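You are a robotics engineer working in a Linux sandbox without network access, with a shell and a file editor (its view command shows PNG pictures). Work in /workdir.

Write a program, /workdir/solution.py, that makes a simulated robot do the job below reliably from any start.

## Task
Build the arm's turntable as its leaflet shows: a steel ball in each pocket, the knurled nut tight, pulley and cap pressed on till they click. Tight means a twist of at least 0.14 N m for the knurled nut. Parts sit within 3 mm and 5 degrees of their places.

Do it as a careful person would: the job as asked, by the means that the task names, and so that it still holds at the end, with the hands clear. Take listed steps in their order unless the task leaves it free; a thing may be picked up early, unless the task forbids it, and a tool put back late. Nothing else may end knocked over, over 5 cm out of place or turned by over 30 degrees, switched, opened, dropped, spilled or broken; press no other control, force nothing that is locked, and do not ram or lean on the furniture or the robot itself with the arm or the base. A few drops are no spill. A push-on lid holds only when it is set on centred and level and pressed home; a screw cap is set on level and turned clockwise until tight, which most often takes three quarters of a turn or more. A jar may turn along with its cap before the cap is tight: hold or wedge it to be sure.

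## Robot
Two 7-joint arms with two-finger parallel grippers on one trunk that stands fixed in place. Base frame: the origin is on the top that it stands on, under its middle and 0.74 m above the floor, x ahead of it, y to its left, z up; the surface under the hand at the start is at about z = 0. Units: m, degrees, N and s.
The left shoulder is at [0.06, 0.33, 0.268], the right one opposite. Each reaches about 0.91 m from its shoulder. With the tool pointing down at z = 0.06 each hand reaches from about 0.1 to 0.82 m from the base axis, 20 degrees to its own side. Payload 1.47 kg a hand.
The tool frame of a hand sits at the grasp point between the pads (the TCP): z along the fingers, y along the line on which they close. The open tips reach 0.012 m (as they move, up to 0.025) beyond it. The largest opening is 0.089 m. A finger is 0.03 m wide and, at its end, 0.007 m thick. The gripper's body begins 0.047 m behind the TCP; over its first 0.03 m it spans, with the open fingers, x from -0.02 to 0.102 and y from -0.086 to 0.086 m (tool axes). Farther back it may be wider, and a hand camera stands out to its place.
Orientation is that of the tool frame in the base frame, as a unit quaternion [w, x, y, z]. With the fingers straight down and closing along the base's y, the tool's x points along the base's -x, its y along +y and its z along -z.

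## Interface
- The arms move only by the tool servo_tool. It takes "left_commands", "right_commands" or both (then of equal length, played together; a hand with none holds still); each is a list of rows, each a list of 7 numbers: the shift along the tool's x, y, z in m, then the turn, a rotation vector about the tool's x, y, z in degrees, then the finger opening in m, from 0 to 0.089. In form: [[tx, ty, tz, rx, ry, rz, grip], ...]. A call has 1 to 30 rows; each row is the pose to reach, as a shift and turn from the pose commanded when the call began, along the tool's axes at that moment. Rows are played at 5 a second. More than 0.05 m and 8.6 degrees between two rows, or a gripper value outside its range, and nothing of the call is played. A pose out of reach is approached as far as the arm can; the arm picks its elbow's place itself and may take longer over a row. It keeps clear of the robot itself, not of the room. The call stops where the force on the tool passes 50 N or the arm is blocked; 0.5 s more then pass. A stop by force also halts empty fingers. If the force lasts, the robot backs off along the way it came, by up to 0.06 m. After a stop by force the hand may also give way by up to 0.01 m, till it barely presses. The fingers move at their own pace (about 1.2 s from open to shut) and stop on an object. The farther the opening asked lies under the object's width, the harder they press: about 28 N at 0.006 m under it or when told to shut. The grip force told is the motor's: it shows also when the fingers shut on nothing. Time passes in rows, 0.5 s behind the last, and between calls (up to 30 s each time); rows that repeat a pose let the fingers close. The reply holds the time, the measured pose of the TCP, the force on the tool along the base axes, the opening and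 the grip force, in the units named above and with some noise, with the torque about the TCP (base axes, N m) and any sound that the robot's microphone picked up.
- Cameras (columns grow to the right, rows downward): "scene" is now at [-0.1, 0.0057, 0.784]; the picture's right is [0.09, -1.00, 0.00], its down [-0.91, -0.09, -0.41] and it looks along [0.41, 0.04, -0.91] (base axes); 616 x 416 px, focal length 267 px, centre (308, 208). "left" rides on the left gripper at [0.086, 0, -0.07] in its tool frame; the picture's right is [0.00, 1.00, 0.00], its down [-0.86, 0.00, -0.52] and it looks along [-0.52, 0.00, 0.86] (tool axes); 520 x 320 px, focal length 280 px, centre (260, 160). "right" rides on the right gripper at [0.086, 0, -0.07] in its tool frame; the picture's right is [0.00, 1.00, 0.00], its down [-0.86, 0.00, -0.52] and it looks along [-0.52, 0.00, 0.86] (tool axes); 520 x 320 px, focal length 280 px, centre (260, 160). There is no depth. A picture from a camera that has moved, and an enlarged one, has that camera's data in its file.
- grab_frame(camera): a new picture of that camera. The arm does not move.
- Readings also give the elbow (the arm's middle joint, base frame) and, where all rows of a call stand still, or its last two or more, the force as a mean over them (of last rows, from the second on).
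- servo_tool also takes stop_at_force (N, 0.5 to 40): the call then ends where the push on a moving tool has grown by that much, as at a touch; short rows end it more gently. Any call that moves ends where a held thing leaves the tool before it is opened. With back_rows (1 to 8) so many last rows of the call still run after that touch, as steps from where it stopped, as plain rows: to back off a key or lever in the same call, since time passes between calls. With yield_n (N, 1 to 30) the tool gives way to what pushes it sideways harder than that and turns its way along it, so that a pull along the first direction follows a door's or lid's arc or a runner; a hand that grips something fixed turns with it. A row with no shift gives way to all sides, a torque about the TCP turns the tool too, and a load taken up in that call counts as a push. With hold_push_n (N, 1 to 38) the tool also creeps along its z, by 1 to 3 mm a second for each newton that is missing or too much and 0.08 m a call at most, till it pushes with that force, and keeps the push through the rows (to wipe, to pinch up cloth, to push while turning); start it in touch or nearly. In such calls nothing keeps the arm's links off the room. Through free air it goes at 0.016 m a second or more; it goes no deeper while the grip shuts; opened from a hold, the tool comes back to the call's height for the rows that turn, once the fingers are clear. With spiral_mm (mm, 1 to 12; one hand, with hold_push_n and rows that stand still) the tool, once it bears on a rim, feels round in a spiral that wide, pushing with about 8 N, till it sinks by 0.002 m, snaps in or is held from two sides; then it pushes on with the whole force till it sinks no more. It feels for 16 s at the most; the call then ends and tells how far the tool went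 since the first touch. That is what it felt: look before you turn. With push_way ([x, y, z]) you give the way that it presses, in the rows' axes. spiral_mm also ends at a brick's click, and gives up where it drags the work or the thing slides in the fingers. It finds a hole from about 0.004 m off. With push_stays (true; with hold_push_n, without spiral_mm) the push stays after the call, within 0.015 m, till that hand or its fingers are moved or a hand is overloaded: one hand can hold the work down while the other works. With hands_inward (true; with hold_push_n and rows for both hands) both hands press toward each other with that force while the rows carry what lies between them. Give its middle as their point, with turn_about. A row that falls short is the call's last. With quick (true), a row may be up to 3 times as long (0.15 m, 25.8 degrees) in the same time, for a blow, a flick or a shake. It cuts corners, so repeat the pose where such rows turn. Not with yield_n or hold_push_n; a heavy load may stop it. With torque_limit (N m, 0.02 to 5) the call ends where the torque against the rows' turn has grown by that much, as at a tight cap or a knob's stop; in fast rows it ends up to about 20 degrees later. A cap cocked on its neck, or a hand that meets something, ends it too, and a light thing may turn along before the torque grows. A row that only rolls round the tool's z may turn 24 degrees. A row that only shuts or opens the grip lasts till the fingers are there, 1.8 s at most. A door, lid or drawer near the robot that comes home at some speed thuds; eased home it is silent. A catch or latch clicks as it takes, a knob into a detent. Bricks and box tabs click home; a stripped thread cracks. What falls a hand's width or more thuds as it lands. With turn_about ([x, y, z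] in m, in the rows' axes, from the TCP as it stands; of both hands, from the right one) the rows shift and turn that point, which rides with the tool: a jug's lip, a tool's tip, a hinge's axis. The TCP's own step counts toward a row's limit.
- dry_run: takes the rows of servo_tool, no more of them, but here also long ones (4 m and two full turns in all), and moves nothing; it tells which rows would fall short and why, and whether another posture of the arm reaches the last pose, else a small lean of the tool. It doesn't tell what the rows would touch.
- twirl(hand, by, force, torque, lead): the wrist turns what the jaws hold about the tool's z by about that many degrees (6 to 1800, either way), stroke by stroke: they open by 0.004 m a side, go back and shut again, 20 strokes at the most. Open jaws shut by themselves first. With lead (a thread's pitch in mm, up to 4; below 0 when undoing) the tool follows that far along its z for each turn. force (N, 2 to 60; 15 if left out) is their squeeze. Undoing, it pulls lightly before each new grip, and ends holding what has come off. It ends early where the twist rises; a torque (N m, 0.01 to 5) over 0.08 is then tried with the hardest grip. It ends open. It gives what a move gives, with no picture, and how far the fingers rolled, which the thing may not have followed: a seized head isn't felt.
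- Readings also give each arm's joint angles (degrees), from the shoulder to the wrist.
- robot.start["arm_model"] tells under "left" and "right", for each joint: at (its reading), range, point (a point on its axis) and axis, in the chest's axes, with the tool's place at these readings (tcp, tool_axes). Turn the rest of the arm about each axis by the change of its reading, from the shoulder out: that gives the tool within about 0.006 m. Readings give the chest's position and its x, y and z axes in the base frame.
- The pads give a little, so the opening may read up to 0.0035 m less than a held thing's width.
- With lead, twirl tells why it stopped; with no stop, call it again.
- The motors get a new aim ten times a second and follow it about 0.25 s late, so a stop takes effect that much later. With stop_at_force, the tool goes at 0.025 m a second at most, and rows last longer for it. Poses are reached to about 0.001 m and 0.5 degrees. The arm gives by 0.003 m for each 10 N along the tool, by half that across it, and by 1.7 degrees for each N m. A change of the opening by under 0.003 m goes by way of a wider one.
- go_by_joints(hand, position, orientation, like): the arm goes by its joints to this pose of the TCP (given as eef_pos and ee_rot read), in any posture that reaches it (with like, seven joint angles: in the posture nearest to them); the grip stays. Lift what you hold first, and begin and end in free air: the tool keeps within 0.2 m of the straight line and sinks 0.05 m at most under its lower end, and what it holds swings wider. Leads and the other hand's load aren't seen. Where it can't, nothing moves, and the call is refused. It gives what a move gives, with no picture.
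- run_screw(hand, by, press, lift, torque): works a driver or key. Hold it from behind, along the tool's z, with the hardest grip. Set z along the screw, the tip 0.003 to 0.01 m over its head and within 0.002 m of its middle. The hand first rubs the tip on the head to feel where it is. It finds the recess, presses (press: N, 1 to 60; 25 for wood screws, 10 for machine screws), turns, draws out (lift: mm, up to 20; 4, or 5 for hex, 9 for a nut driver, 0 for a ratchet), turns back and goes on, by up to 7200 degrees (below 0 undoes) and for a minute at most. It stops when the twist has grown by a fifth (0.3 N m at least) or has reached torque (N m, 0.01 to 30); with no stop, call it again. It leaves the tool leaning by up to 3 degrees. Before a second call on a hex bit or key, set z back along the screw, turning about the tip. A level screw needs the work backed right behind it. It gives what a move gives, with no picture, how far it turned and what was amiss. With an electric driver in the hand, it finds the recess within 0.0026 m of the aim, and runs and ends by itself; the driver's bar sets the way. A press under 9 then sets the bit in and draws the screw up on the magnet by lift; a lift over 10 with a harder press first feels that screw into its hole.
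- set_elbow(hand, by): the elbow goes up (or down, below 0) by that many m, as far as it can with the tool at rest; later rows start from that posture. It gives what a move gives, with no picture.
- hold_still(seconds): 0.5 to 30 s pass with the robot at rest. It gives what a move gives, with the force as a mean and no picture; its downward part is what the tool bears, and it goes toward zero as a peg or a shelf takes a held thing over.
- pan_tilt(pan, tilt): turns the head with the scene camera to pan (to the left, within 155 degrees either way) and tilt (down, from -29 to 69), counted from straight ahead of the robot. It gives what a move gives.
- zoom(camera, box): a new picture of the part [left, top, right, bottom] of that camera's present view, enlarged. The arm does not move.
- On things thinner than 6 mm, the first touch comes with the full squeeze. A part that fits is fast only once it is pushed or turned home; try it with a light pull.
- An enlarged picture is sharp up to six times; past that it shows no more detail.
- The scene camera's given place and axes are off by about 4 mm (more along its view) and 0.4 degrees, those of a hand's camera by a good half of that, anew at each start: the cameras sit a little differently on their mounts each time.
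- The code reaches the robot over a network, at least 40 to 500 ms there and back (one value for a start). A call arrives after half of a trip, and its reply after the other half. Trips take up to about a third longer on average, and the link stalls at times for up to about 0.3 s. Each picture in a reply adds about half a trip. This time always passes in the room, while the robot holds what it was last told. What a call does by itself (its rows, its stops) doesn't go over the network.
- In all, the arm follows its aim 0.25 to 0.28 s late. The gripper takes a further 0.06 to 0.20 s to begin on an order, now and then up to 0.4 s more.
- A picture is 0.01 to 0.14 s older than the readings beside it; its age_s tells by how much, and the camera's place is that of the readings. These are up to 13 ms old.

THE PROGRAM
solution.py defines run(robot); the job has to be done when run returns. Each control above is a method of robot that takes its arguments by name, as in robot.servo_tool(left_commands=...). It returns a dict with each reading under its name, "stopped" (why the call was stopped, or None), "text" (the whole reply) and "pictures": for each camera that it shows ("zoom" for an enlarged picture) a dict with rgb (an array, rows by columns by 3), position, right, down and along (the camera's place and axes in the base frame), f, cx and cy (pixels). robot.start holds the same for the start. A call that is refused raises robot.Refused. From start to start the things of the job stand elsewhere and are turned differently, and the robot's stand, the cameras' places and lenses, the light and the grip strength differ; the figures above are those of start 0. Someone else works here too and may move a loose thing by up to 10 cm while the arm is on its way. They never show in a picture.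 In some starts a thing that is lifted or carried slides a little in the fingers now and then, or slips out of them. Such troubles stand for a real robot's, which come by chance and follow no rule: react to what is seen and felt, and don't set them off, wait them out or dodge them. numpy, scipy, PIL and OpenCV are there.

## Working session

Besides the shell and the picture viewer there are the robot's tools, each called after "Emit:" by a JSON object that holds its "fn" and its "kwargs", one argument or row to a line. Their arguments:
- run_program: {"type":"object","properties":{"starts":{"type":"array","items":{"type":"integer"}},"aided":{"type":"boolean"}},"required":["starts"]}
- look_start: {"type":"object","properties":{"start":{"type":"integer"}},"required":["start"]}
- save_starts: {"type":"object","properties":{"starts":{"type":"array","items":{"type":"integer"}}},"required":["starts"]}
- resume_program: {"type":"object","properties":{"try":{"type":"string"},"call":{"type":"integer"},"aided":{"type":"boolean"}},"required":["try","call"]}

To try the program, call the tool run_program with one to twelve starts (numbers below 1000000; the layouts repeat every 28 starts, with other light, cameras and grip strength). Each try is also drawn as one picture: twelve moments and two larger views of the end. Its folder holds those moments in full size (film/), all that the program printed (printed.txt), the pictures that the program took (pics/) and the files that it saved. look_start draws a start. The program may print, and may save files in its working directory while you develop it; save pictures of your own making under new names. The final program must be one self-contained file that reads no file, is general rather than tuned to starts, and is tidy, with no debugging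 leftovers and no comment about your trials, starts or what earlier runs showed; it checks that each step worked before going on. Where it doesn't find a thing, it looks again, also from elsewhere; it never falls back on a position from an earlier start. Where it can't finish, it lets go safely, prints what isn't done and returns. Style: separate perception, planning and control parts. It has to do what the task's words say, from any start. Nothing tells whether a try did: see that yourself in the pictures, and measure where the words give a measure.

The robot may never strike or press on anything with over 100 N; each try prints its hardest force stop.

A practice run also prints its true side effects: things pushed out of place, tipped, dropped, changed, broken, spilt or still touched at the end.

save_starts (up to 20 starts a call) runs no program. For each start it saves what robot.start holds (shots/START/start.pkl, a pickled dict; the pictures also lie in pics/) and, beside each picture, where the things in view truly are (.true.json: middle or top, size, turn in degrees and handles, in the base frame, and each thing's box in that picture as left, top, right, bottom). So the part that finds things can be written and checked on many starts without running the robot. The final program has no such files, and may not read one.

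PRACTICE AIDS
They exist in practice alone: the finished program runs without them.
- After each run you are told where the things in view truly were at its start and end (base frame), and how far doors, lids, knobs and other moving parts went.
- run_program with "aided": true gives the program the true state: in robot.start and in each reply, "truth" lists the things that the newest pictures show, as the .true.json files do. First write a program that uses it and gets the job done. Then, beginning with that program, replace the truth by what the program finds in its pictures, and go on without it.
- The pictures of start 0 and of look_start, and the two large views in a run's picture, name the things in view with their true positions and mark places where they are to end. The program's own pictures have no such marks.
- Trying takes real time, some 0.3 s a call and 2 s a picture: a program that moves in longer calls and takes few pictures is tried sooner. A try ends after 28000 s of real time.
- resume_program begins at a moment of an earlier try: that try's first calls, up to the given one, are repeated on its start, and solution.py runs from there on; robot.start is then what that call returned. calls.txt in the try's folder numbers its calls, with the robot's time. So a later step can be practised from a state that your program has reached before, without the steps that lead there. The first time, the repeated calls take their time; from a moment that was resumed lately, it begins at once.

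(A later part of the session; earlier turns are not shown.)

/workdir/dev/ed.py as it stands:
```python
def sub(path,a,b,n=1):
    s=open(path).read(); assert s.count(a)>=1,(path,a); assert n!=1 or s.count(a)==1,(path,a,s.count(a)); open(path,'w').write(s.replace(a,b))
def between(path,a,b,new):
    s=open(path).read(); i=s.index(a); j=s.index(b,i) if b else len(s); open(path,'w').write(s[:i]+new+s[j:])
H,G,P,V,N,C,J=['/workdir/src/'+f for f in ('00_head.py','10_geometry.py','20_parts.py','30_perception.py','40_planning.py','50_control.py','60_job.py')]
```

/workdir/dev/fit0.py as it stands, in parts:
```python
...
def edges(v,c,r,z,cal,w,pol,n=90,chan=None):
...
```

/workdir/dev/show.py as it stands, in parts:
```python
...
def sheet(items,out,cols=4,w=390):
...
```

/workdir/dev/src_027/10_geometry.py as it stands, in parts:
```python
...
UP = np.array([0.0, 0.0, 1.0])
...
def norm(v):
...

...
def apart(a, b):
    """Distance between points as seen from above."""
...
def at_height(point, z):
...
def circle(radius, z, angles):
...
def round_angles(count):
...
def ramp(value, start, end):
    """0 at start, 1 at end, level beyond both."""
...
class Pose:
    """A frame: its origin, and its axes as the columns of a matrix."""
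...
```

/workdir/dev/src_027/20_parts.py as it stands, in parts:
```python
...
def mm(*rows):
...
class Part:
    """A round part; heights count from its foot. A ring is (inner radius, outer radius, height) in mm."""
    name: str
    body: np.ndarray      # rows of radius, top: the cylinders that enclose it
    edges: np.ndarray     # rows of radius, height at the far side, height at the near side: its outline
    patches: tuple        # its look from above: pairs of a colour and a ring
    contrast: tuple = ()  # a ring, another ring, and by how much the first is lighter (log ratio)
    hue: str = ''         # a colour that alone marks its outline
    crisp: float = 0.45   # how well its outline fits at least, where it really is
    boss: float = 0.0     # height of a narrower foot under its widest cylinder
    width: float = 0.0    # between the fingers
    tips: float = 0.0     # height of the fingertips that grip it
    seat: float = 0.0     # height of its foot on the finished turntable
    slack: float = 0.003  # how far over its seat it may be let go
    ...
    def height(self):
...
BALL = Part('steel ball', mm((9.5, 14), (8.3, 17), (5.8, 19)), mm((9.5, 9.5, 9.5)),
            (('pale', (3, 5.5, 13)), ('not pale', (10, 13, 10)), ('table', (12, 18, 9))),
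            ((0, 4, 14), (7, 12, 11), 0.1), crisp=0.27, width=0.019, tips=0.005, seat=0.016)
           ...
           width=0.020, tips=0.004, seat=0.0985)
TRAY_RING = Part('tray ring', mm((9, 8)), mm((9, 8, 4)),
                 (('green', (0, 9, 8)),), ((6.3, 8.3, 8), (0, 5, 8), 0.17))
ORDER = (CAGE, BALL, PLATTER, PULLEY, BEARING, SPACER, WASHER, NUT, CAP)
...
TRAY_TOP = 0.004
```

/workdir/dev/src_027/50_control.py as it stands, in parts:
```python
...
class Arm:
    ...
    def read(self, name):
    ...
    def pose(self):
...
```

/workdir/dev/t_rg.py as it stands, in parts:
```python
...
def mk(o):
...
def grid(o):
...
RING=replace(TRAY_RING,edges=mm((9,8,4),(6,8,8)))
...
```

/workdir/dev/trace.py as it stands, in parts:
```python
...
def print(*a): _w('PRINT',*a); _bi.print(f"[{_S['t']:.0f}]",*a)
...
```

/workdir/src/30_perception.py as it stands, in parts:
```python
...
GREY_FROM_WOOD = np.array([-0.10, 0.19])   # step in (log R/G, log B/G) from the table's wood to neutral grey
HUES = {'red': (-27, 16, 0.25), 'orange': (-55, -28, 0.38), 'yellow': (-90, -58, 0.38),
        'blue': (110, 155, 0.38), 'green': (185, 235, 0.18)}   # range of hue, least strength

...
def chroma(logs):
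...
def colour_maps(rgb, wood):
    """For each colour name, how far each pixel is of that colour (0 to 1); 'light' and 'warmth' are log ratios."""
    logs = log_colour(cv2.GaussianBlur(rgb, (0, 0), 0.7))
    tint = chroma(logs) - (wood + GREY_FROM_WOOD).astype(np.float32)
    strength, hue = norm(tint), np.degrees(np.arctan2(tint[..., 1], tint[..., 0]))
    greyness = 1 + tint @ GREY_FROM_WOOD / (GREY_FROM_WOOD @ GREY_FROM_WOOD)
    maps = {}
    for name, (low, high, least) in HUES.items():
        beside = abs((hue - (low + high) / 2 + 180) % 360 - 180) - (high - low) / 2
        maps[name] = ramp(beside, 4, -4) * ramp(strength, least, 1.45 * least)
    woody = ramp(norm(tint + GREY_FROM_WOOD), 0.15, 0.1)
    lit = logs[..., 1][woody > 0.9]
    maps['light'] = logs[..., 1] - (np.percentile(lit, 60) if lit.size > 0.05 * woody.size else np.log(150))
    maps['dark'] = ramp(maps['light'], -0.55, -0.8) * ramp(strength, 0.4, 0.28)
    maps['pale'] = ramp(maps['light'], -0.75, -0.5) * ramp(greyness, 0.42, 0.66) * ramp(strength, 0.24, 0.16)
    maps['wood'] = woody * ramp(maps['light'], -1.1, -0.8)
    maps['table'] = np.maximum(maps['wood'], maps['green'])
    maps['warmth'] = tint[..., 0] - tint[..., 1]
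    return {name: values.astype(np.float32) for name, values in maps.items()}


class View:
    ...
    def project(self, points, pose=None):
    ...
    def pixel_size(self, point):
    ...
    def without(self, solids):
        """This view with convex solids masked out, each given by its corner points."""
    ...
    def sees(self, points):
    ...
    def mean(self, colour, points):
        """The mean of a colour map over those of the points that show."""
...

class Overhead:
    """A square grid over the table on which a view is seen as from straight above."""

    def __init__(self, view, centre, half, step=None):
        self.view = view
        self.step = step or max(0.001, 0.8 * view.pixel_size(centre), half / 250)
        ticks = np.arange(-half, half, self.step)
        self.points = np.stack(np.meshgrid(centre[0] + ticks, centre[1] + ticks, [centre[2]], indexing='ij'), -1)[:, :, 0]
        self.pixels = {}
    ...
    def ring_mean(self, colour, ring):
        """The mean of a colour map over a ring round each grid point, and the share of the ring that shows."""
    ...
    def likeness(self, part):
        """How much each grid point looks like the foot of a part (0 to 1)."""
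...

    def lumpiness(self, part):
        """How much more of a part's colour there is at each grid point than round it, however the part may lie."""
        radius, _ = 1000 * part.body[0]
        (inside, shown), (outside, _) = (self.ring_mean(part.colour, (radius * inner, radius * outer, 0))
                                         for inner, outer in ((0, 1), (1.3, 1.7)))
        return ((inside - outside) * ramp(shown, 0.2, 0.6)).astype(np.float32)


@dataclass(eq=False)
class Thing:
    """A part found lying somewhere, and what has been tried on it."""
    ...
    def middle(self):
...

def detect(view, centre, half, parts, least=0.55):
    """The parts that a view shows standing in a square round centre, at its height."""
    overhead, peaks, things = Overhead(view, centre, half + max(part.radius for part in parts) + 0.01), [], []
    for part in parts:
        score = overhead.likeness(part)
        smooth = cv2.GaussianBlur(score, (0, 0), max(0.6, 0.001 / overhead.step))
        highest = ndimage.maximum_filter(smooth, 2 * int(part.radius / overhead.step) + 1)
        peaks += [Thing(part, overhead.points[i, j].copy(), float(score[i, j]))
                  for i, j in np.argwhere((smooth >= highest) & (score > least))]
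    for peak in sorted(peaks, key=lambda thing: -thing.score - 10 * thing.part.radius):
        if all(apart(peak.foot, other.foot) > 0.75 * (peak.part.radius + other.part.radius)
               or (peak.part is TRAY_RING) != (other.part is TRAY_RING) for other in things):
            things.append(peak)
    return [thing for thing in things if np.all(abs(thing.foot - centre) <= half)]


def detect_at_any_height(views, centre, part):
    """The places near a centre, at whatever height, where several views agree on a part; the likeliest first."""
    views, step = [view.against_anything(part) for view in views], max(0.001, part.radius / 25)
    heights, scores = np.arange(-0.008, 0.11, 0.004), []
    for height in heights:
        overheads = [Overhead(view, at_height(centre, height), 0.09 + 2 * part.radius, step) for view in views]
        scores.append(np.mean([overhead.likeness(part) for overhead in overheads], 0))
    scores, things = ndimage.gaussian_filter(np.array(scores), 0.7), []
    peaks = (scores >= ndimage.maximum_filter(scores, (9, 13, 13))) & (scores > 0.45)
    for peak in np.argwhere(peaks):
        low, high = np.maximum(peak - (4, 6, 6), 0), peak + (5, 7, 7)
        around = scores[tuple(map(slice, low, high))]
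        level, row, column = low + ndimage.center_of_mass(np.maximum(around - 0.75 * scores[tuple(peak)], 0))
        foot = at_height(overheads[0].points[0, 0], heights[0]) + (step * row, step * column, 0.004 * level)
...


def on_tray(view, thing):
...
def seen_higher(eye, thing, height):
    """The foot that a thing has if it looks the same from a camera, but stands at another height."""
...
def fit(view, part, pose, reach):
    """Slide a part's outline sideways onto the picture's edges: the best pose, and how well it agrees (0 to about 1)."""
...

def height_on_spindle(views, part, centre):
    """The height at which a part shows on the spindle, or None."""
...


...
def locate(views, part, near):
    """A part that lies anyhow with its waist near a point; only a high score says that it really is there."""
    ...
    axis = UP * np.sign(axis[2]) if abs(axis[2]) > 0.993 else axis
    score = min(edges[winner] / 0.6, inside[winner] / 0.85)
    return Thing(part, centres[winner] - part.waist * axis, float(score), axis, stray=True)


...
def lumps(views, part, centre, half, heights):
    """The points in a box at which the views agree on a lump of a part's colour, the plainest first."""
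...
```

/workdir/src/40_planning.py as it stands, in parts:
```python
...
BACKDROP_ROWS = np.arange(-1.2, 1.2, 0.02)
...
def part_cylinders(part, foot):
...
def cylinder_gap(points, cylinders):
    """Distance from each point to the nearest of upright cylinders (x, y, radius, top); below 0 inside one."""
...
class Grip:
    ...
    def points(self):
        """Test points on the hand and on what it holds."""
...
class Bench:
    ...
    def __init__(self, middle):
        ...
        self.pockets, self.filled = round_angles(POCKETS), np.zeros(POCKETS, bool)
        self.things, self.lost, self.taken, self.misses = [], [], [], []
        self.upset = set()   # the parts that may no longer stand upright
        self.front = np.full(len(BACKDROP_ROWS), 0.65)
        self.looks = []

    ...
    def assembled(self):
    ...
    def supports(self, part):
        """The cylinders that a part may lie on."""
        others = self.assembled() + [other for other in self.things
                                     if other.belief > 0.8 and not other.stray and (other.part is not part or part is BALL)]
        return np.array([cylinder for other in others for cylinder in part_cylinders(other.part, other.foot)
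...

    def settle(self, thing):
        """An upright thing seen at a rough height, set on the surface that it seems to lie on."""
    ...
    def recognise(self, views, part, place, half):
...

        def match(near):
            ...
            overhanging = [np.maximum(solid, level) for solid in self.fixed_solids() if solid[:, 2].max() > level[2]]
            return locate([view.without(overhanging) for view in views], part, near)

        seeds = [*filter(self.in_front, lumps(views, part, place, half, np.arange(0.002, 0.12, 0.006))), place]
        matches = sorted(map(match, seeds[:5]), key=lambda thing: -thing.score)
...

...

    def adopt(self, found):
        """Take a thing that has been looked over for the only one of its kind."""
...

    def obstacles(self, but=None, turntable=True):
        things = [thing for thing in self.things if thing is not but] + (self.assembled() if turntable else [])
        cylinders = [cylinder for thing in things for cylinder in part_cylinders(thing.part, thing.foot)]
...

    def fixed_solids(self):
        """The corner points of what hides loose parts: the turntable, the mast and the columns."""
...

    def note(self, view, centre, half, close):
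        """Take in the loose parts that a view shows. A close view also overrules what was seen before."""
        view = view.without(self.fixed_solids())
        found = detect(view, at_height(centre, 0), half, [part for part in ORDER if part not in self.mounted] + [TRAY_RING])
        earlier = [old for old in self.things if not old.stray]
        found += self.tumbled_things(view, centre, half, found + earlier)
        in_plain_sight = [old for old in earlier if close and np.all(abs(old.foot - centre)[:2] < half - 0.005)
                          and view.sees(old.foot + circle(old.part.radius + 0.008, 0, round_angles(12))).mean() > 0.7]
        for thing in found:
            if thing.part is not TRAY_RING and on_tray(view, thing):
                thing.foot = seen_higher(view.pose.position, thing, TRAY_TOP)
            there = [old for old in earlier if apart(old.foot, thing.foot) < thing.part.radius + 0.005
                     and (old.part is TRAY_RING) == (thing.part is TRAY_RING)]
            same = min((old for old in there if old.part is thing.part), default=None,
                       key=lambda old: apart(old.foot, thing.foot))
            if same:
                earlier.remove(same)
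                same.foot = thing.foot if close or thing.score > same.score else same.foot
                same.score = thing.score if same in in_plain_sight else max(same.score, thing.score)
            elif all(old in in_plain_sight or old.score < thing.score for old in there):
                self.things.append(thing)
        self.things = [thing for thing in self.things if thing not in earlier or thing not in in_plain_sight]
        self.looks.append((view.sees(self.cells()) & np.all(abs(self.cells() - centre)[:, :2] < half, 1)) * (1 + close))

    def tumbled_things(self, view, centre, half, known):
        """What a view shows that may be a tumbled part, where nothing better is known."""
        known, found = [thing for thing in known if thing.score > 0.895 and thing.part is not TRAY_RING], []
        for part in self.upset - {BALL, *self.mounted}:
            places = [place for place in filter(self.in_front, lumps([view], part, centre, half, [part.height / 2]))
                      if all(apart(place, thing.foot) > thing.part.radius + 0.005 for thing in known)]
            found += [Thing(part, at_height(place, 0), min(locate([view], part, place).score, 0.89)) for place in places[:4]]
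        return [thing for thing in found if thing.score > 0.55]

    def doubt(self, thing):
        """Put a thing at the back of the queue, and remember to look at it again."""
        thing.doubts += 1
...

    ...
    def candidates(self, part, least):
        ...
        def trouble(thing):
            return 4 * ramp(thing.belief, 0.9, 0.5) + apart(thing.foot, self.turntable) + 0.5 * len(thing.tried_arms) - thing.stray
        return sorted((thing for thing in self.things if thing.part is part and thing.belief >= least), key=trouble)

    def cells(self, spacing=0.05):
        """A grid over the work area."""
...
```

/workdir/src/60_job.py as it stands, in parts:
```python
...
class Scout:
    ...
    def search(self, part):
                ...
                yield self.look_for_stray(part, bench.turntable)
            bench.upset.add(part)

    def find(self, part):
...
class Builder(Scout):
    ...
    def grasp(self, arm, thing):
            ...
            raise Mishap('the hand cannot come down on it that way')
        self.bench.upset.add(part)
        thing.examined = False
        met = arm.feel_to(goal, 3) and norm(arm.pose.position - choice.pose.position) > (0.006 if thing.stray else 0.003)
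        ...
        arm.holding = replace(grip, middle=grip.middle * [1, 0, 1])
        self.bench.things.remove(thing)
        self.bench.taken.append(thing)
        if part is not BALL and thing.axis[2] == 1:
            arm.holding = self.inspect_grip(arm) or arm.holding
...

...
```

```bash
cd /workdir; cat > dev/t_rg2.py <<'EOF'
from t_rg import *
items=[];R=[]
for o in D:
    v=mk(o); G=grid(o); t=chroma(v.logs)-(o['f']['wood']+GREY_FROM_WOOD); v.colours['s']=norm(t).astype(np.float32); v.colours['a']=t[...,0].astype(np.float32).copy(); v.colours['b']=t[...,1].astype(np.float32).copy()
    c=G.mean(0); pts=c+circle(np.array([[0.02],[0.03]]),0.004,round_angles(24))
    if v.sees(pts).mean()>0.7: R.append([v.mean(k,pts) for k in ('green','s','a','b','light')]); R[-1][0]<0.8 and print(o['run'],o['i'],np.array(R[-1]))
    p=G[-1]+0.008*UP
    if o['half']==0.065 and v.sees(p).all() and len(items)<12:
        u=v.project(p); r=0.03/v.pixel_size(p); items.append((o['run'],cv2.resize(cv2.getRectSubPix(v.rgb,(int(2*r),int(2*r)),tuple(map(float,u))),(240,240),interpolation=cv2.INTER_CUBIC)))
        print(round(fit(v,RING,Pose(G[-1]),0.003)[1],2),end=' ')
print(np.percentile(R,[0,5,50,95,100],axis=0)); sheet(items,'m.png',cols=6,w=240)
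EOF
python3 dev/t_rg2.py
```

```text
0.09 /024_start1 98 [ 0.8   0.45 -0.25 -0.27 -0.56]
0.3 024_start10 116 [ 0.28  0.21 -0.17 -0.1  -0.34]
0.18 024_start10 118 [ 0.59  0.26 -0.2  -0.13 -0.39]
0.2 0.14 0.13 0.14 0.2 0.23 0.12 0.13 0.26 028_start85 103 [ 0.73  0.35 -0.19 -0.2  -0.48]
028_start85 112 [ 0.41  0.32 -0.14 -0.22 -0.37]
028_start97 93 [ 0.48  0.22 -0.2  -0.09 -0.34]
[[ 0.28  0.21 -0.38 -0.28 -0.75]
 [ 0.76  0.29 -0.37 -0.26 -0.64]
 [ 0.95  0.38 -0.31 -0.18 -0.43]
 [ 1.    0.45 -0.21 -0.12 -0.34]
 [ 1.    0.48 -0.14 -0.09 -0.31]]
```

View /workdir/m.png

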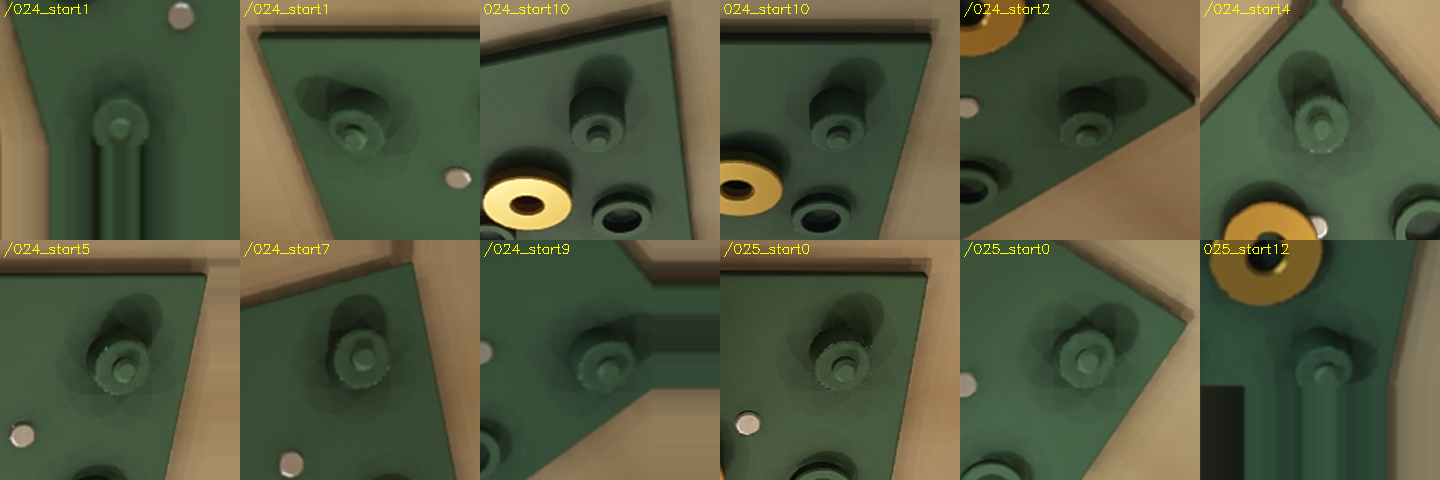

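```bash
cd /workdir; cat > dev/t_rg3.py <<'EOF'
from t_rg import *
V=[(mk(o),grid(o)) for o in D if o['half']==0.065]; V=[(v,G) for v,G in V if v.sees(G[-1]+circle(0.012,0.015,round_angles(8))).all()]; print(len(V))
def score(e,reach=0.0015): return np.mean([fit(v,replace(TRAY_RING,edges=mm(*e)),Pose(G[-1]),reach)[1] for v,G in V[:14]])
for r in (6,6.5,7,7.5): print(r,[(z,round(score([(r,z,z)]),2)) for z in (10,12,13,14,15,16)])
for r in (2.4,2.8,3.2): print(r,[(z,round(score([(r,z,z)]),2)) for z in (15,17,18,19,21)])
EOF
python3 dev/t_rg3.py
```

```text
35
6 [(10, np.float64(0.34)), (12, np.float64(0.37)), (13, np.float64(0.38)), (14, np.float64(0.37)), (15, np.float64(0.33)), (16, np.float64(0.3))]
6.5 [(10, np.float64(0.64)), (12, np.float64(0.67)), (13, np.float64(0.69)), (14, np.float64(0.7)), (15, np.float64(0.68)), (16, np.float64(0.61))]
7 [(10, np.float64(0.67)), (12, np.float64(0.63)), (13, np.float64(0.62)), (14, np.float64(0.6)), (15, np.float64(0.57)), (16, np.float64(0.48))]
7.5 [(10, np.float64(0.3)), (12, np.float64(0.32)), (13, np.float64(0.31)), (14, np.float64(0.3)), (15, np.float64(0.3)), (16, np.float64(0.28))]
2.4 [(15, np.float64(0.74)), (17, np.float64(0.73)), (18, np.float64(0.68)), (19, np.float64(0.59)), (21, np.float64(0.43))]
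2.8 [(15, np.float64(0.53)), (17, np.float64(0.47)), (18, np.float64(0.44)), (19, np.float64(0.39)), (21, np.float64(0.3))]
3.2 [(15, np.float64(0.43)), (17, np.float64(0.39)), (18, np.float64(0.38)), (19, np.float64(0.36)), (21, np.float64(0.25))]
```

```bash
cd /workdir; cat > dev/t_rg4.py <<'EOF'
from t_rg import *
V=[(mk(o),grid(o)) for o in D if o['half']==0.065]; V=[(v,G) for v,G in V if v.sees(G[-1]+circle(0.012,0.015,round_angles(8))).all()]
def meas(r,z):
    A=[];b=[]
    for v,G in V:
        p,s=fit(v,replace(TRAY_RING,edges=mm((r,z,z))),Pose(G[-1]),0.003)
        if s<0.4: continue
        d=v.pose.position-p.position-z/1000*UP; k=d[:2]/d[2]
        A+=[[1,0,-k[0]],[0,1,-k[1]]]; b+=list((p.position-G[-1])[:2]*1000)
    x=np.linalg.lstsq(np.array(A),np.array(b),rcond=None)[0]; return len(b)//2,x[:2],z+x[2]
print(meas(6.7,12),meas(2.4,16))
EOF
python3 dev/t_rg4.py
```

```text
(35, array([0.34, 0.09]), np.float64(12.668790831743525)) (35, array([0.02, 0.31]), np.float64(15.635895038601486))
```

```bash
cd /workdir; cat > dev/e_stud.py <<'EOF'
from ed import *
between(P,"TRAY_RING = Part(","ORDER = ",'''TRAY_RING = Part('tray ring', mm((9, 8)), mm((9, 8, 4), (6, 8, 8)),
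                 (('green', (0, 9, 8)),), ((6.3, 8.3, 8), (0, 5, 8), 0.17), crisp=0.32)
TRAY_PEG = Part('tray peg', mm((6.7, 12.5), (2.4, 16)), mm((6.7, 12.5, 12.5), (2.4, 15.6, 15.6)), ())
''')
sub(V,"'green': (185, 235, 0.18)","'green': (185, 235, 0.13)")
between(V,'def detect(view','def detect_at_any_height(','''def detect(view, centre, half, parts):
    """The parts that a view shows standing in a square round centre, at its height."""
    overhead, things = Overhead(view, centre, half + max(part.radius for part in parts) + 0.01), []
    peaks = [peak for part in parts for peak in overhead.peaks(part, 0.55, part.radius)]
    for peak in sorted(peaks, key=lambda thing: -thing.score - 10 * thing.part.radius):
        if all(apart(peak.foot, other.foot) > 0.75 * (peak.part.radius + other.part.radius) for other in things):
            things.append(peak)
    return [thing for thing in things if np.all(abs(thing.foot - centre) <= half)]


''')
sub(V,'''    def lumpiness(self''','''    def peaks(self, part, least, spacing):
        """The things that look more like a part than anything else within a spacing."""
        score = self.likeness(part)
        smooth = cv2.GaussianBlur(score, (0, 0), max(0.6, 0.001 / self.step))
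        highest = ndimage.maximum_filter(smooth, 2 * int(spacing / self.step) + 1)
        return [Thing(part, self.points[i, j].copy(), float(score[i, j]))
                for i, j in np.argwhere((smooth >= highest) & (score > least))]

    def lumpiness(self''')
sub(V,'''def height_on_spindle(''','''def tray_studs(view, centre, half):
    """The rings and pegs of the tray round a centre. Their shadows look like rings, so each has to show its outline."""
    hints, studs = Overhead(view, centre, half).peaks(TRAY_RING, 0.3, 0.005), []
    for (part, reach), hint in product(((TRAY_RING, 0.003), (TRAY_PEG, 0.012)), hints):
        pose, support = fit(view, part, Pose(hint.foot), reach)
        if support > part.crisp and all(apart(pose.position, stud.foot) > 0.02 for stud in studs):
            studs.append(Thing(part, pose.position))
    return studs


def height_on_spindle(''')
# the Thing class has to come before Overhead for the reader
s=open(V).read(); i=s.index('@dataclass(eq=False)\nclass Thing'); j=s.index('def detect(view'); t=s[i:j]; s=s[:i]+s[j:]
k=s.index('class Overhead:'); open(V,'w').write(s[:k]+t+s[k:])

sub(N,"self.things, self.lost, self.taken, self.misses = [], [], [], []","self.things, self.studs, self.lost, self.taken, self.misses = [], [], [], [], []")
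sub(N,"        self.upset = set()   # the parts that may no longer stand upright\n","        self.upset = {}   # the parts that may no longer stand upright, with the places where they were handled\n")
sub(N,"things = [thing for thing in self.things if thing is not but] + (self.assembled() if turntable else [])","things = [thing for thing in self.things if thing is not but] + self.studs + (self.assembled() if turntable else [])")
sub(N,"others = self.assembled() + [other for other in self.things\n                                     if other.belief > 0.8 and not other.stray and (other.part is not part or part is BALL)]",
"others = self.assembled() + self.studs + [other for other in self.things if other.belief > 0.8 and not other.stray\n                                                  and (other.part is not part or part is BALL)]")
between(N,"    def note(self","    def doubt(self",'''    def note(self, view, centre, half, close):
        """Take in the loose parts that a view shows. A close view also overrules what was seen before."""
        view, centre = view.without(self.fixed_solids()), at_height(centre, 0)
        studs = tray_studs(view, centre, half) if close else []
        self.studs = studs + [old for old in self.studs if all(apart(old.foot, new.foot) > 0.02 for new in studs)]
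        found = detect(view, centre, half, [part for part in ORDER if part not in self.mounted])
        earlier = [old for old in self.things if not old.stray]
        found += self.tumbled_things(view, centre, half, found + earlier)
        in_plain_sight = [old for old in earlier if close and np.all(abs(old.foot - centre)[:2] < half - 0.005)
                          and view.sees(old.foot + circle(old.part.radius + 0.008, 0, round_angles(12))).mean() > 0.7]
        for thing in found:
            if on_tray(view, thing):
                thing.foot = seen_higher(view.pose.position, thing, TRAY_TOP)
            there = [old for old in earlier if apart(old.foot, thing.foot) < thing.part.radius + 0.005]
            same = min((old for old in there if old.part is thing.part), default=None,
                       key=lambda old: apart(old.foot, thing.foot))
            if same:
                earlier.remove(same)
                same.foot = thing.foot if close or thing.score > same.score else same.foot
                same.score = thing.score if same in in_plain_sight else max(same.score, thing.score)
            elif all(old in in_plain_sight or old.score < thing.score for old in there):
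                self.things.append(thing)
        self.things = [thing for thing in self.things if thing not in earlier or thing not in in_plain_sight]
        self.looks.append((view.sees(self.cells()) & np.all(abs(self.cells() - centre)[:, :2] < half, 1)) * (1 + close))

    def tumbled_things(self, view, centre, half, known):
        """What a view shows that may be a tumbled part, where nothing better is known."""
        known, found = [thing for thing in known if thing.score > 0.895], []
        for part in self.upset.keys() - {BALL, *self.mounted}:
            places = [place for place in lumps([view], part, centre, half, [part.height / 2]) if self.may_lie_at(part, place)
                      and all(apart(place, thing.foot) > thing.part.radius + 0.005 for thing in known)]
            found += [Thing(part, at_height(place, 0), min(locate([view], part, place).score, 0.89)) for place in places[:4]]
        return [thing for thing in found if thing.score > 0.55]

''')
between(N,"        seeds = [*filter(self.in_front","    def adopt(self",'''        seeds = [*filter(partial(self.may_lie_at, part), lumps(views, part, place, half, np.arange(0.002, 0.12, 0.006))), place]
        thing = max(map(match, seeds[:5]), key=lambda thing: thing.score)
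        thing = max(thing, match(thing.foot + part.waist * thing.axis), key=lambda thing: thing.score)
        return self.settle(thing) if thing.axis[2] == 1 else thing

    def may_lie_at(self, part, middle):
        """Whether a tumbled part can be there: near where it was handled, before the backdrop, not in the turntable."""
        discs = [cylinder for thing in self.assembled() for cylinder in part_cylinders(thing.part, thing.foot)
                 if cylinder[2] > 0.02]
        return (apart([self.turntable, *self.upset.get(part, [])], middle).min() < 0.27
                and 0 < middle[0] < np.interp(middle[1], BACKDROP_ROWS, self.front) + 0.01
                and cylinder_gap(middle, np.array(discs)) > -0.003)

''')
sub(N,"            return locate([view.without(overhanging) for view in views], part, near)\n","            thing = locate([view.without(overhanging) for view in views], part, near)\n            return thing if self.may_lie_at(part, thing.middle) else replace(thing, score=0.0)\n")
sub(J,"            bench.upset.add(part)\n","            bench.upset.setdefault(part, [])\n")
sub(J,"        self.bench.upset.add(part)\n","        self.bench.upset.setdefault(part, []).append(thing.foot)\n")
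sub(J,'''        self.bench.things.remove(thing)
        self.bench.taken.append(thing)
''','''        self.bench.take(thing)
''')
sub(N,'''    def obstacles(self''','''    def take(self, taken):
        """Strike off a thing that a hand has gripped, and its look-alikes if there is only one of its kind."""
        self.things = [thing for thing in self.things
                       if thing is not taken and (thing.part is not taken.part or thing.part is BALL)]
        self.taken.append(taken)

    def obstacles(self''')
sub(N,"            return 4 * ramp(thing.belief, 0.9, 0.5) + apart(thing.foot, self.turntable) + 0.5 * len(thing.tried_arms) - thing.stray\n",
"            return (4 * ramp(thing.belief, 0.9, 0.5) + apart(thing.foot, self.turntable) + 0.5 * len(thing.tried_arms)\n                    - thing.stray - thing.examined)\n")
sub(V,"    score = min(edges[winner] / 0.6, inside[winner] / 0.85)\n","    score = min(edges[winner] / 0.6, inside[winner] / 0.85 + 2 * max(edges[winner] - 0.65, 0))\n")
EOF
cd dev; python3 e_stud.py; cd ..; grep -n "TRAY_RING\|in_front\|upset" src/*.py; cat > dev/t_rg5.py <<'EOF'
from t_rg import *
from collections import Counter
C=Counter(); T=[]; t0=time.time()
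for o in D:
    v=mk(o); G=grid(o); c=at_height(o['centre'],0); S=tray_studs(v,c,o['half'])
    for s in S:
        k=apart(G,s.foot).argmin(); ok=apart(G[k],s.foot)<0.003 and (s.part is TRAY_PEG)==(k==len(G)-1); C[o['half'],s.part.name,bool(ok)]+=1
        if not ok: print(o['run'],o['i'],s.part.name,np.round((s.foot-G[k])*1000),k)
    for k,g in enumerate(G):
        if np.all(abs(g-c)<o['half']-0.012) and v.sees(g+circle(0.011,0.008,round_angles(8))).all() and not any(apart(g,s.foot)<0.004 for s in S) and not any(apart(g,t['centre'])<0.016 for t in o['truth']): C[o['half'],'missed',k==len(G)-1]+=1
    for t in o['truth']:
        if t['name']=='brass washer' and apart(t['centre'],c)<0.01 and o['half']==0.065: T.append((t['foot_top_z'][0],v.mean('green',at_height(t['centre'],0.004)+circle(0.019,0,round_angles(24)))))
print(sorted(C.items()),(time.time()-t0)/len(D)); print(sorted(np.round(T,3).tolist(),key=lambda r:r[1])[:12])
EOF
python3 dev/t_rg5.py
```

```text
src/20_parts.py:78:TRAY_RING = Part('tray ring', mm((9, 8)), mm((9, 8, 4), (6, 8, 8)),
src/30_perception.py:221:        return float(np.clip(measured, TRAY_TOP, TRAY_RING.height))
src/30_perception.py:222:    return TRAY_RING.height if measured > TRAY_RING.height and part is not BALL else TRAY_TOP
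src/30_perception.py:303:    hints, studs = Overhead(view, centre, half).peaks(TRAY_RING, 0.3, 0.005), []
src/30_perception.py:304:    for (part, reach), hint in product(((TRAY_RING, 0.003), (TRAY_PEG, 0.012)), hints):
src/40_planning.py:379:        self.upset = {}   # the parts that may no longer stand upright, with the places where they were handled
src/40_planning.py:413:        return replace(thing, foot=at_height(foot, height), stray=bool(height > TRAY_RING.height))
src/40_planning.py:441:        return (apart([self.turntable, *self.upset.get(part, [])], middle).min() < 0.27
src/40_planning.py:498:        for part in self.upset.keys() - {BALL, *self.mounted}:
src/60_job.py:184:        upset = part in bench.upset and part is not BALL
src/60_job.py:185:        for thing in bench.candidates(part, least - 0.15 * upset):
src/60_job.py:188:            if upset and not thing.examined:
src/60_job.py:224:            if part in bench.upset:
src/60_job.py:226:            bench.upset.setdefault(part, [])
src/60_job.py:318:        self.bench.upset.setdefault(part, []).append(thing.foot)
024_start11 150 tray ring [ 13. -13.   0.] 10
024_start11 163 tray ring [ 3. -2.  0.] 0
/024_start2 122 tray peg [7. 6. 0.] 10
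/024_start5 84 tray peg [-10. -21.   0.] 4
/025_start3 137 tray ring [ 4. -0.  0.] 2
/025_start3 137 tray ring [ 4. -2.  0.] 1
/025_start3 137 tray ring [ 3. -2.  0.] 0
/025_start3 137 tray ring [ 4. -1.  0.] 5
/025_start3 137 tray ring [ 3. -2.  0.] 4
/025_start3 137 tray ring [ 3. -2.  0.] 3
/025_start3 168 tray ring [ 3. -2.  0.] 1
/025_start3 168 tray ring [ 3. -2.  0.] 0
/025_start3 219 tray ring [ 3. -2.  0.] 1
/025_start3 219 tray ring [ 3. -2.  0.] 0
/025_start3 317 tray ring [ 4. -0.  0.] 1
/025_start3 317 tray ring [ 4. -2.  0.] 0
025_start39 193 tray ring [ 4. -1.  0.] 1
025_start39 193 tray ring [ 4. -0.  0.] 0
025_start39 193 tray ring [ 15. -11.   0.] 4
027_start63 105 tray ring [ 4. -1.  0.] 2
027_start66 42 tray peg [-11. -17.   0.] 4
027_start66 82 tray ring [ 15. -12.   0.] 10
028_start85 103 tray peg [-15.  12.   0.] 10
028_start85 112 tray peg [ -5. -21.   0.] 4
028_start85 112 tray peg [-11.  21.   0.] 10
028_start85 119 tray peg [-16.  19.   0.] 5
028_start89 109 tray peg [-11.  21.   0.] 5
028_start89 117 tray peg [-11.  20.   0.] 5
028_start89 125 tray peg [-11.  21.   0.] 5
028_start89 133 tray peg [-11.  20.   0.] 5
[((0.065, 'missed', False), 3), ((0.065, 'missed', True), 22), ((0.065, 'tray peg', False), 11), ((0.065, 'tray peg', True), 7), ((0.065, 'tray ring', True), 373), ((0.15, 'missed', False), 24), ((0.15, 'missed', True), 26), ((0.15, 'tray peg', True), 1), ((0.15, 'tray ring', False), 19), ((0.15, 'tray ring', True), 246)] 1.1588827443122864
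[[0.004, 0.551], [0.004, 0.717], [0.004, 0.811], [0.004, 0.826], [0.004, 0.854], [0.004, 0.86], [0.004, 0.872], [0.004, 0.875], [0.004, 0.899], [0.004, 0.906], [0.004, 0.927], [0.004, 0.934]]
```

```bash
cd /workdir; cat > dev/t_rg6.py <<'EOF'
from t_rg import *
R=[]; t0=time.time(); n=0
A,B=(replace(TRAY_PEG,edges=e[None]) for e in TRAY_PEG.edges)
for o in D:
    if o['half']>0.1: continue
    v=mk(o); G=grid(o); c=at_height(o['centre'],0); n+=1; vis=v.sees(G[-1]+circle(0.008,0.012,round_angles(8))).all() and np.all(abs(G[-1]-c)<0.06); best=0
    for d in product((-0.048,-0.024,0,0.024,0.048),repeat=2):
        p=c+[*d,0]; pose,s=fit(v,A,Pose(p),0.013)
        if s<0.25 or v.mean('green',pose.position+circle(0.004,0.013,round_angles(8)))<0.3: continue
        s2=fit(v,B,pose,0.001)[1]; ok=apart(pose.position,G[-1])<0.003
        if ok: best=max(best,min(s,s2))
        elif min(s,s2)>0.25: R.append((round(s,2),round(s2,2),round(apart(G,pose.position).min()*1000)))
    if vis: print(round(best,2),end=' ')
print(); print(sorted(R,key=lambda r:-min(r[:2]))[:20],(time.time()-t0)/n)
EOF
python3 dev/t_rg6.py
```

```text
0.59 0.53 0 0 0 0.75 0 0 0 0 0.83 0.41 0.61 0.79 0.9 0 0.66 0.6 0 0.52 0.91 0 0 0.7 0 0 0 
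[(0.54, 0.59, 2), (0.63, 0.48, 11), (0.47, 0.48, 8), (0.46, 0.49, 11), (0.46, 0.49, 8), (0.47, 0.45, 2), (0.45, 0.45, 8), (0.47, 0.44, 8), (0.44, 0.49, 7), (0.44, 0.52, 2), (0.44, 0.49, 8), (0.44, 0.51, 7), (0.44, 0.48, 8), (0.43, 0.58, 8), (0.43, 0.56, 8), (0.43, 0.44, 6), (0.55, 0.43, 2), (0.43, 0.52, 11), (0.43, 0.43, 9), (0.43, 0.43, 6)] 0.6865401472364153
```

```bash
cd /workdir; cat > dev/t_rg6.py <<'EOF'
from t_rg import *
R=[]; t0=time.time(); n=0
for o in D:
    if o['half']>0.1: continue
    v=mk(o); G=grid(o); c=at_height(o['centre'],0); n+=1; vis=v.sees(G[-1]+circle(0.008,0.012,round_angles(8))).all() and np.all(abs(G[-1]-c)<0.05); best=0
    for d in product(np.arange(-0.042,0.05,0.012),repeat=2):
        p=c+[*d,0]
        if v.mean('green',p+circle(0.004,0.013,round_angles(8)))<0.3 or apart(G[:-1],p).min()<0.018: continue
        pose,s=fit(v,TRAY_PEG,Pose(p),0.007); g=v.mean('green',pose.position+circle(0.001,0.0156,round_angles(8)))
        if apart(pose.position,G[-1])<0.003: best=max(best,s*(g>0.5))
        elif s>0.3 and apart(G[:-1],pose.position).min()>0.02 and g>0.5: R.append((round(s,2),round(apart(G[-1],pose.position)*1000)))
    if vis: print(round(best,2),end=' ')
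print(); print(sorted(R)[::-1][:20],(time.time()-t0)/n)
EOF
python3 dev/t_rg6.py
```

```text
0.14 0 0 0.65 0.77 0.68 0.83 0.72 0 0.68 0 0 0 0.64 0 0 0.68 0.57 0.81 0.52 
[(0.38, 8), (0.35, 12), (0.35, 10), (0.34, 10), (0.34, 9), (0.34, 6), (0.33, 20), (0.32, 38), (0.32, 8), (0.31, 13), (0.31, 10), (0.31, 9), (0.31, 8)] 0.8717057500566755
```

```bash
cd /workdir; cat > dev/t_rg7.py <<'EOF'
from t_rg import *
items=[]
for o in D:
    if o['half']>0.1: continue
    v=mk(o); G=grid(o); c=at_height(o['centre'],0)
    if not(v.sees(G[-1]+circle(0.008,0.012,round_angles(8))).all() and np.all(abs(G[-1]-c)<0.05)): continue
    p=G[-1]; pose,s=fit(v,TRAY_PEG,Pose(p),0.005); g=v.mean('green',p+circle(0.004,0.013,round_angles(8))); g2=v.mean('green',pose.position+circle(0.001,0.0156,round_angles(8)))
    u=v.project(p+0.01*UP); r=0.02/v.pixel_size(p); items.append((f'{s:.2f} {g:.2f} {g2:.2f}',cv2.resize(cv2.getRectSubPix(v.rgb,(int(2*r),int(2*r)),tuple(map(float,u))),(150,150),interpolation=cv2.INTER_CUBIC)))
sheet(items,'m.png',cols=10,w=150)
EOF
python3 dev/t_rg7.py
```

```text
(no output)
```

View /workdir/m.png

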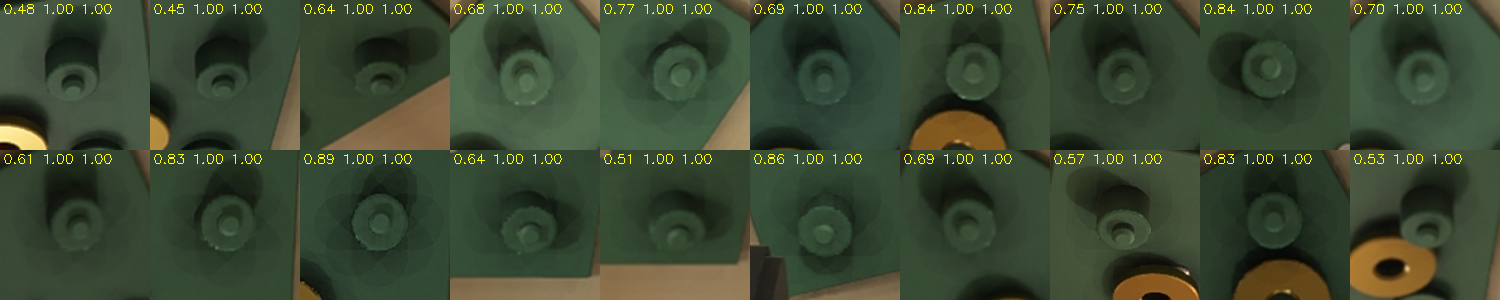

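```bash
cd /workdir; cat > dev/e_stud2.py <<'EOF'
from ed import *
between(V,'def tray_studs(','def height_on_spindle(','''def tray_studs(view, centre, half):
    """The rings and pegs of the tray round a centre, which differ from it by their outlines alone."""
    overhead, studs = Overhead(view, centre, half, 0.0005), []
    green = overhead.ring_mean('green', (0, 5, 10))[0] > 0.6
    for part in (TRAY_RING, TRAY_PEG):
        score = green * sum(overhead.ring_mean('edge', (radius - 0.3, radius + 0.3, top))[0]
                            for radius, top, _ in 1000 * part.edges)
        for hint in overhead.peaks(part, score, 0.15, 0.006):
            pose, support = fit(view, part, Pose(hint.foot), 0.0015)
            if support > part.crisp and all(apart(pose.position, stud.foot) > 0.02 for stud in studs):
                studs.append(Thing(part, pose.position))
    return studs


''')
between(V,'    def peaks(self','    def lumpiness(','''    def peaks(self, part, score, least, spacing):
        """Things at the grid points whose score is the highest within a spacing, the best first."""
        smooth = cv2.GaussianBlur(score, (0, 0), max(0.6, 0.03 * part.radius / self.step))
        highest = ndimage.maximum_filter(smooth, 2 * int(spacing / self.step) + 1)
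        things = [Thing(part, self.points[i, j].copy(), float(score[i, j]))
                  for i, j in np.argwhere((smooth >= highest) & (score > least))]
        return sorted(things, key=lambda thing: -thing.score)

''')
sub(V,"max(0.6, 0.03 * part.radius / self.step))","max(0.6, min(spacing / 9, 0.001) / self.step))")
sub(V,"overhead.peaks(part, 0.55, part.radius)","overhead.peaks(part, overhead.likeness(part), 0.55, part.radius)")
sub(V,"    maps['warmth'] = tint[..., 0] - tint[..., 1]\n","""    maps['warmth'] = tint[..., 0] - tint[..., 1]
    slope = np.hypot(*np.gradient(maps['light']))
    maps['edge'] = slope / (slope + 0.02) - cv2.GaussianBlur(slope / (slope + 0.02), (0, 0), 3)
""")
sub(V,"(0 to 1); 'light' and 'warmth' are log ratios.","(0 to 1); also its 'light', 'warmth' and 'edge'.")
between(P,"TRAY_RING = Part(","ORDER = ",'''TRAY_RING = Part('tray ring', mm((9, 8)), mm((9, 8, 4), (6, 8, 8)), crisp=0.32)
TRAY_PEG = Part('tray peg', mm((6.7, 12.5), (2.4, 16)), mm((6.7, 12.5, 12.5), (2.4, 15.6, 15.6)), crisp=0.42)
''')
sub(P,"    patches: tuple        # its","    patches: tuple = ()   # its")
EOF
cd dev; python3 e_stud2.py; cd ..; python3 dev/t_rg5.py | grep -v "tray ring \[ [34]"
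```

```text
/024_start1 98 tray peg [-18.  12.   0.] 5
024_start11 163 tray peg [-16. -20.   0.] 4
/024_start2 122 tray peg [-11.  28.   0.] 10
/024_start5 84 tray peg [-10. -21.   0.] 4
/024_start5 84 tray peg [ 7. -2.  0.] 1
/024_start5 84 tray peg [ 8. -1.  0.] 0
025_start12 71 tray ring [ 13. -15.   0.] 10
/025_start3 198 tray ring [ 14. -15.   0.] 10
025_start39 193 tray ring [ 17. -11.   0.] 10
025_start39 196 tray ring [ 14. -11.   0.] 10
027_start66 82 tray ring [ 15. -12.   0.] 10
028_start84 171 tray ring [ 15. -12.   0.] 10
028_start84 182 tray ring [ 13. -13.   0.] 10
028_start85 112 tray peg [ -5. -21.   0.] 4
028_start85 112 tray peg [  2. -11.   0.] 2
028_start85 112 tray peg [-11.  21.   0.] 10
028_start85 112 tray peg [  3. -13.   0.] 0
028_start85 112 tray peg [  2. -10.   0.] 1
028_start85 112 tray peg [ 2. 11.  0.] 2
028_start85 119 tray peg [-1. -1.  0.] 9
028_start87 105 tray peg [-11.  29.   0.] 10
028_start89 109 tray peg [-11.  21.   0.] 5
028_start89 117 tray peg [-11.  20.   0.] 5
028_start96 35 tray peg [-11. -19.   0.] 4
028_start96 90 tray peg [ 6. -8.  0.] 4
028_start96 90 tray peg [ 6. -5.  0.] 5
[((0.065, 'missed', False), 15), ((0.065, 'missed', True), 1), ((0.065, 'tray peg', False), 18), ((0.065, 'tray peg', True), 35), ((0.065, 'tray ring', False), 5), ((0.065, 'tray ring', True), 373), ((0.15, 'missed', False), 69), ((0.15, 'missed', True), 8), ((0.15, 'tray peg', False), 1), ((0.15, 'tray peg', True), 20), ((0.15, 'tray ring', False), 20), ((0.15, 'tray ring', True), 200)] 0.6362555813789368
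[[0.004, 0.551], [0.004, 0.717], [0.004, 0.811], [0.004, 0.826], [0.004, 0.854], [0.004, 0.86], [0.004, 0.872], [0.004, 0.875], [0.004, 0.899], [0.004, 0.906], [0.004, 0.927], [0.004, 0.934]]
```

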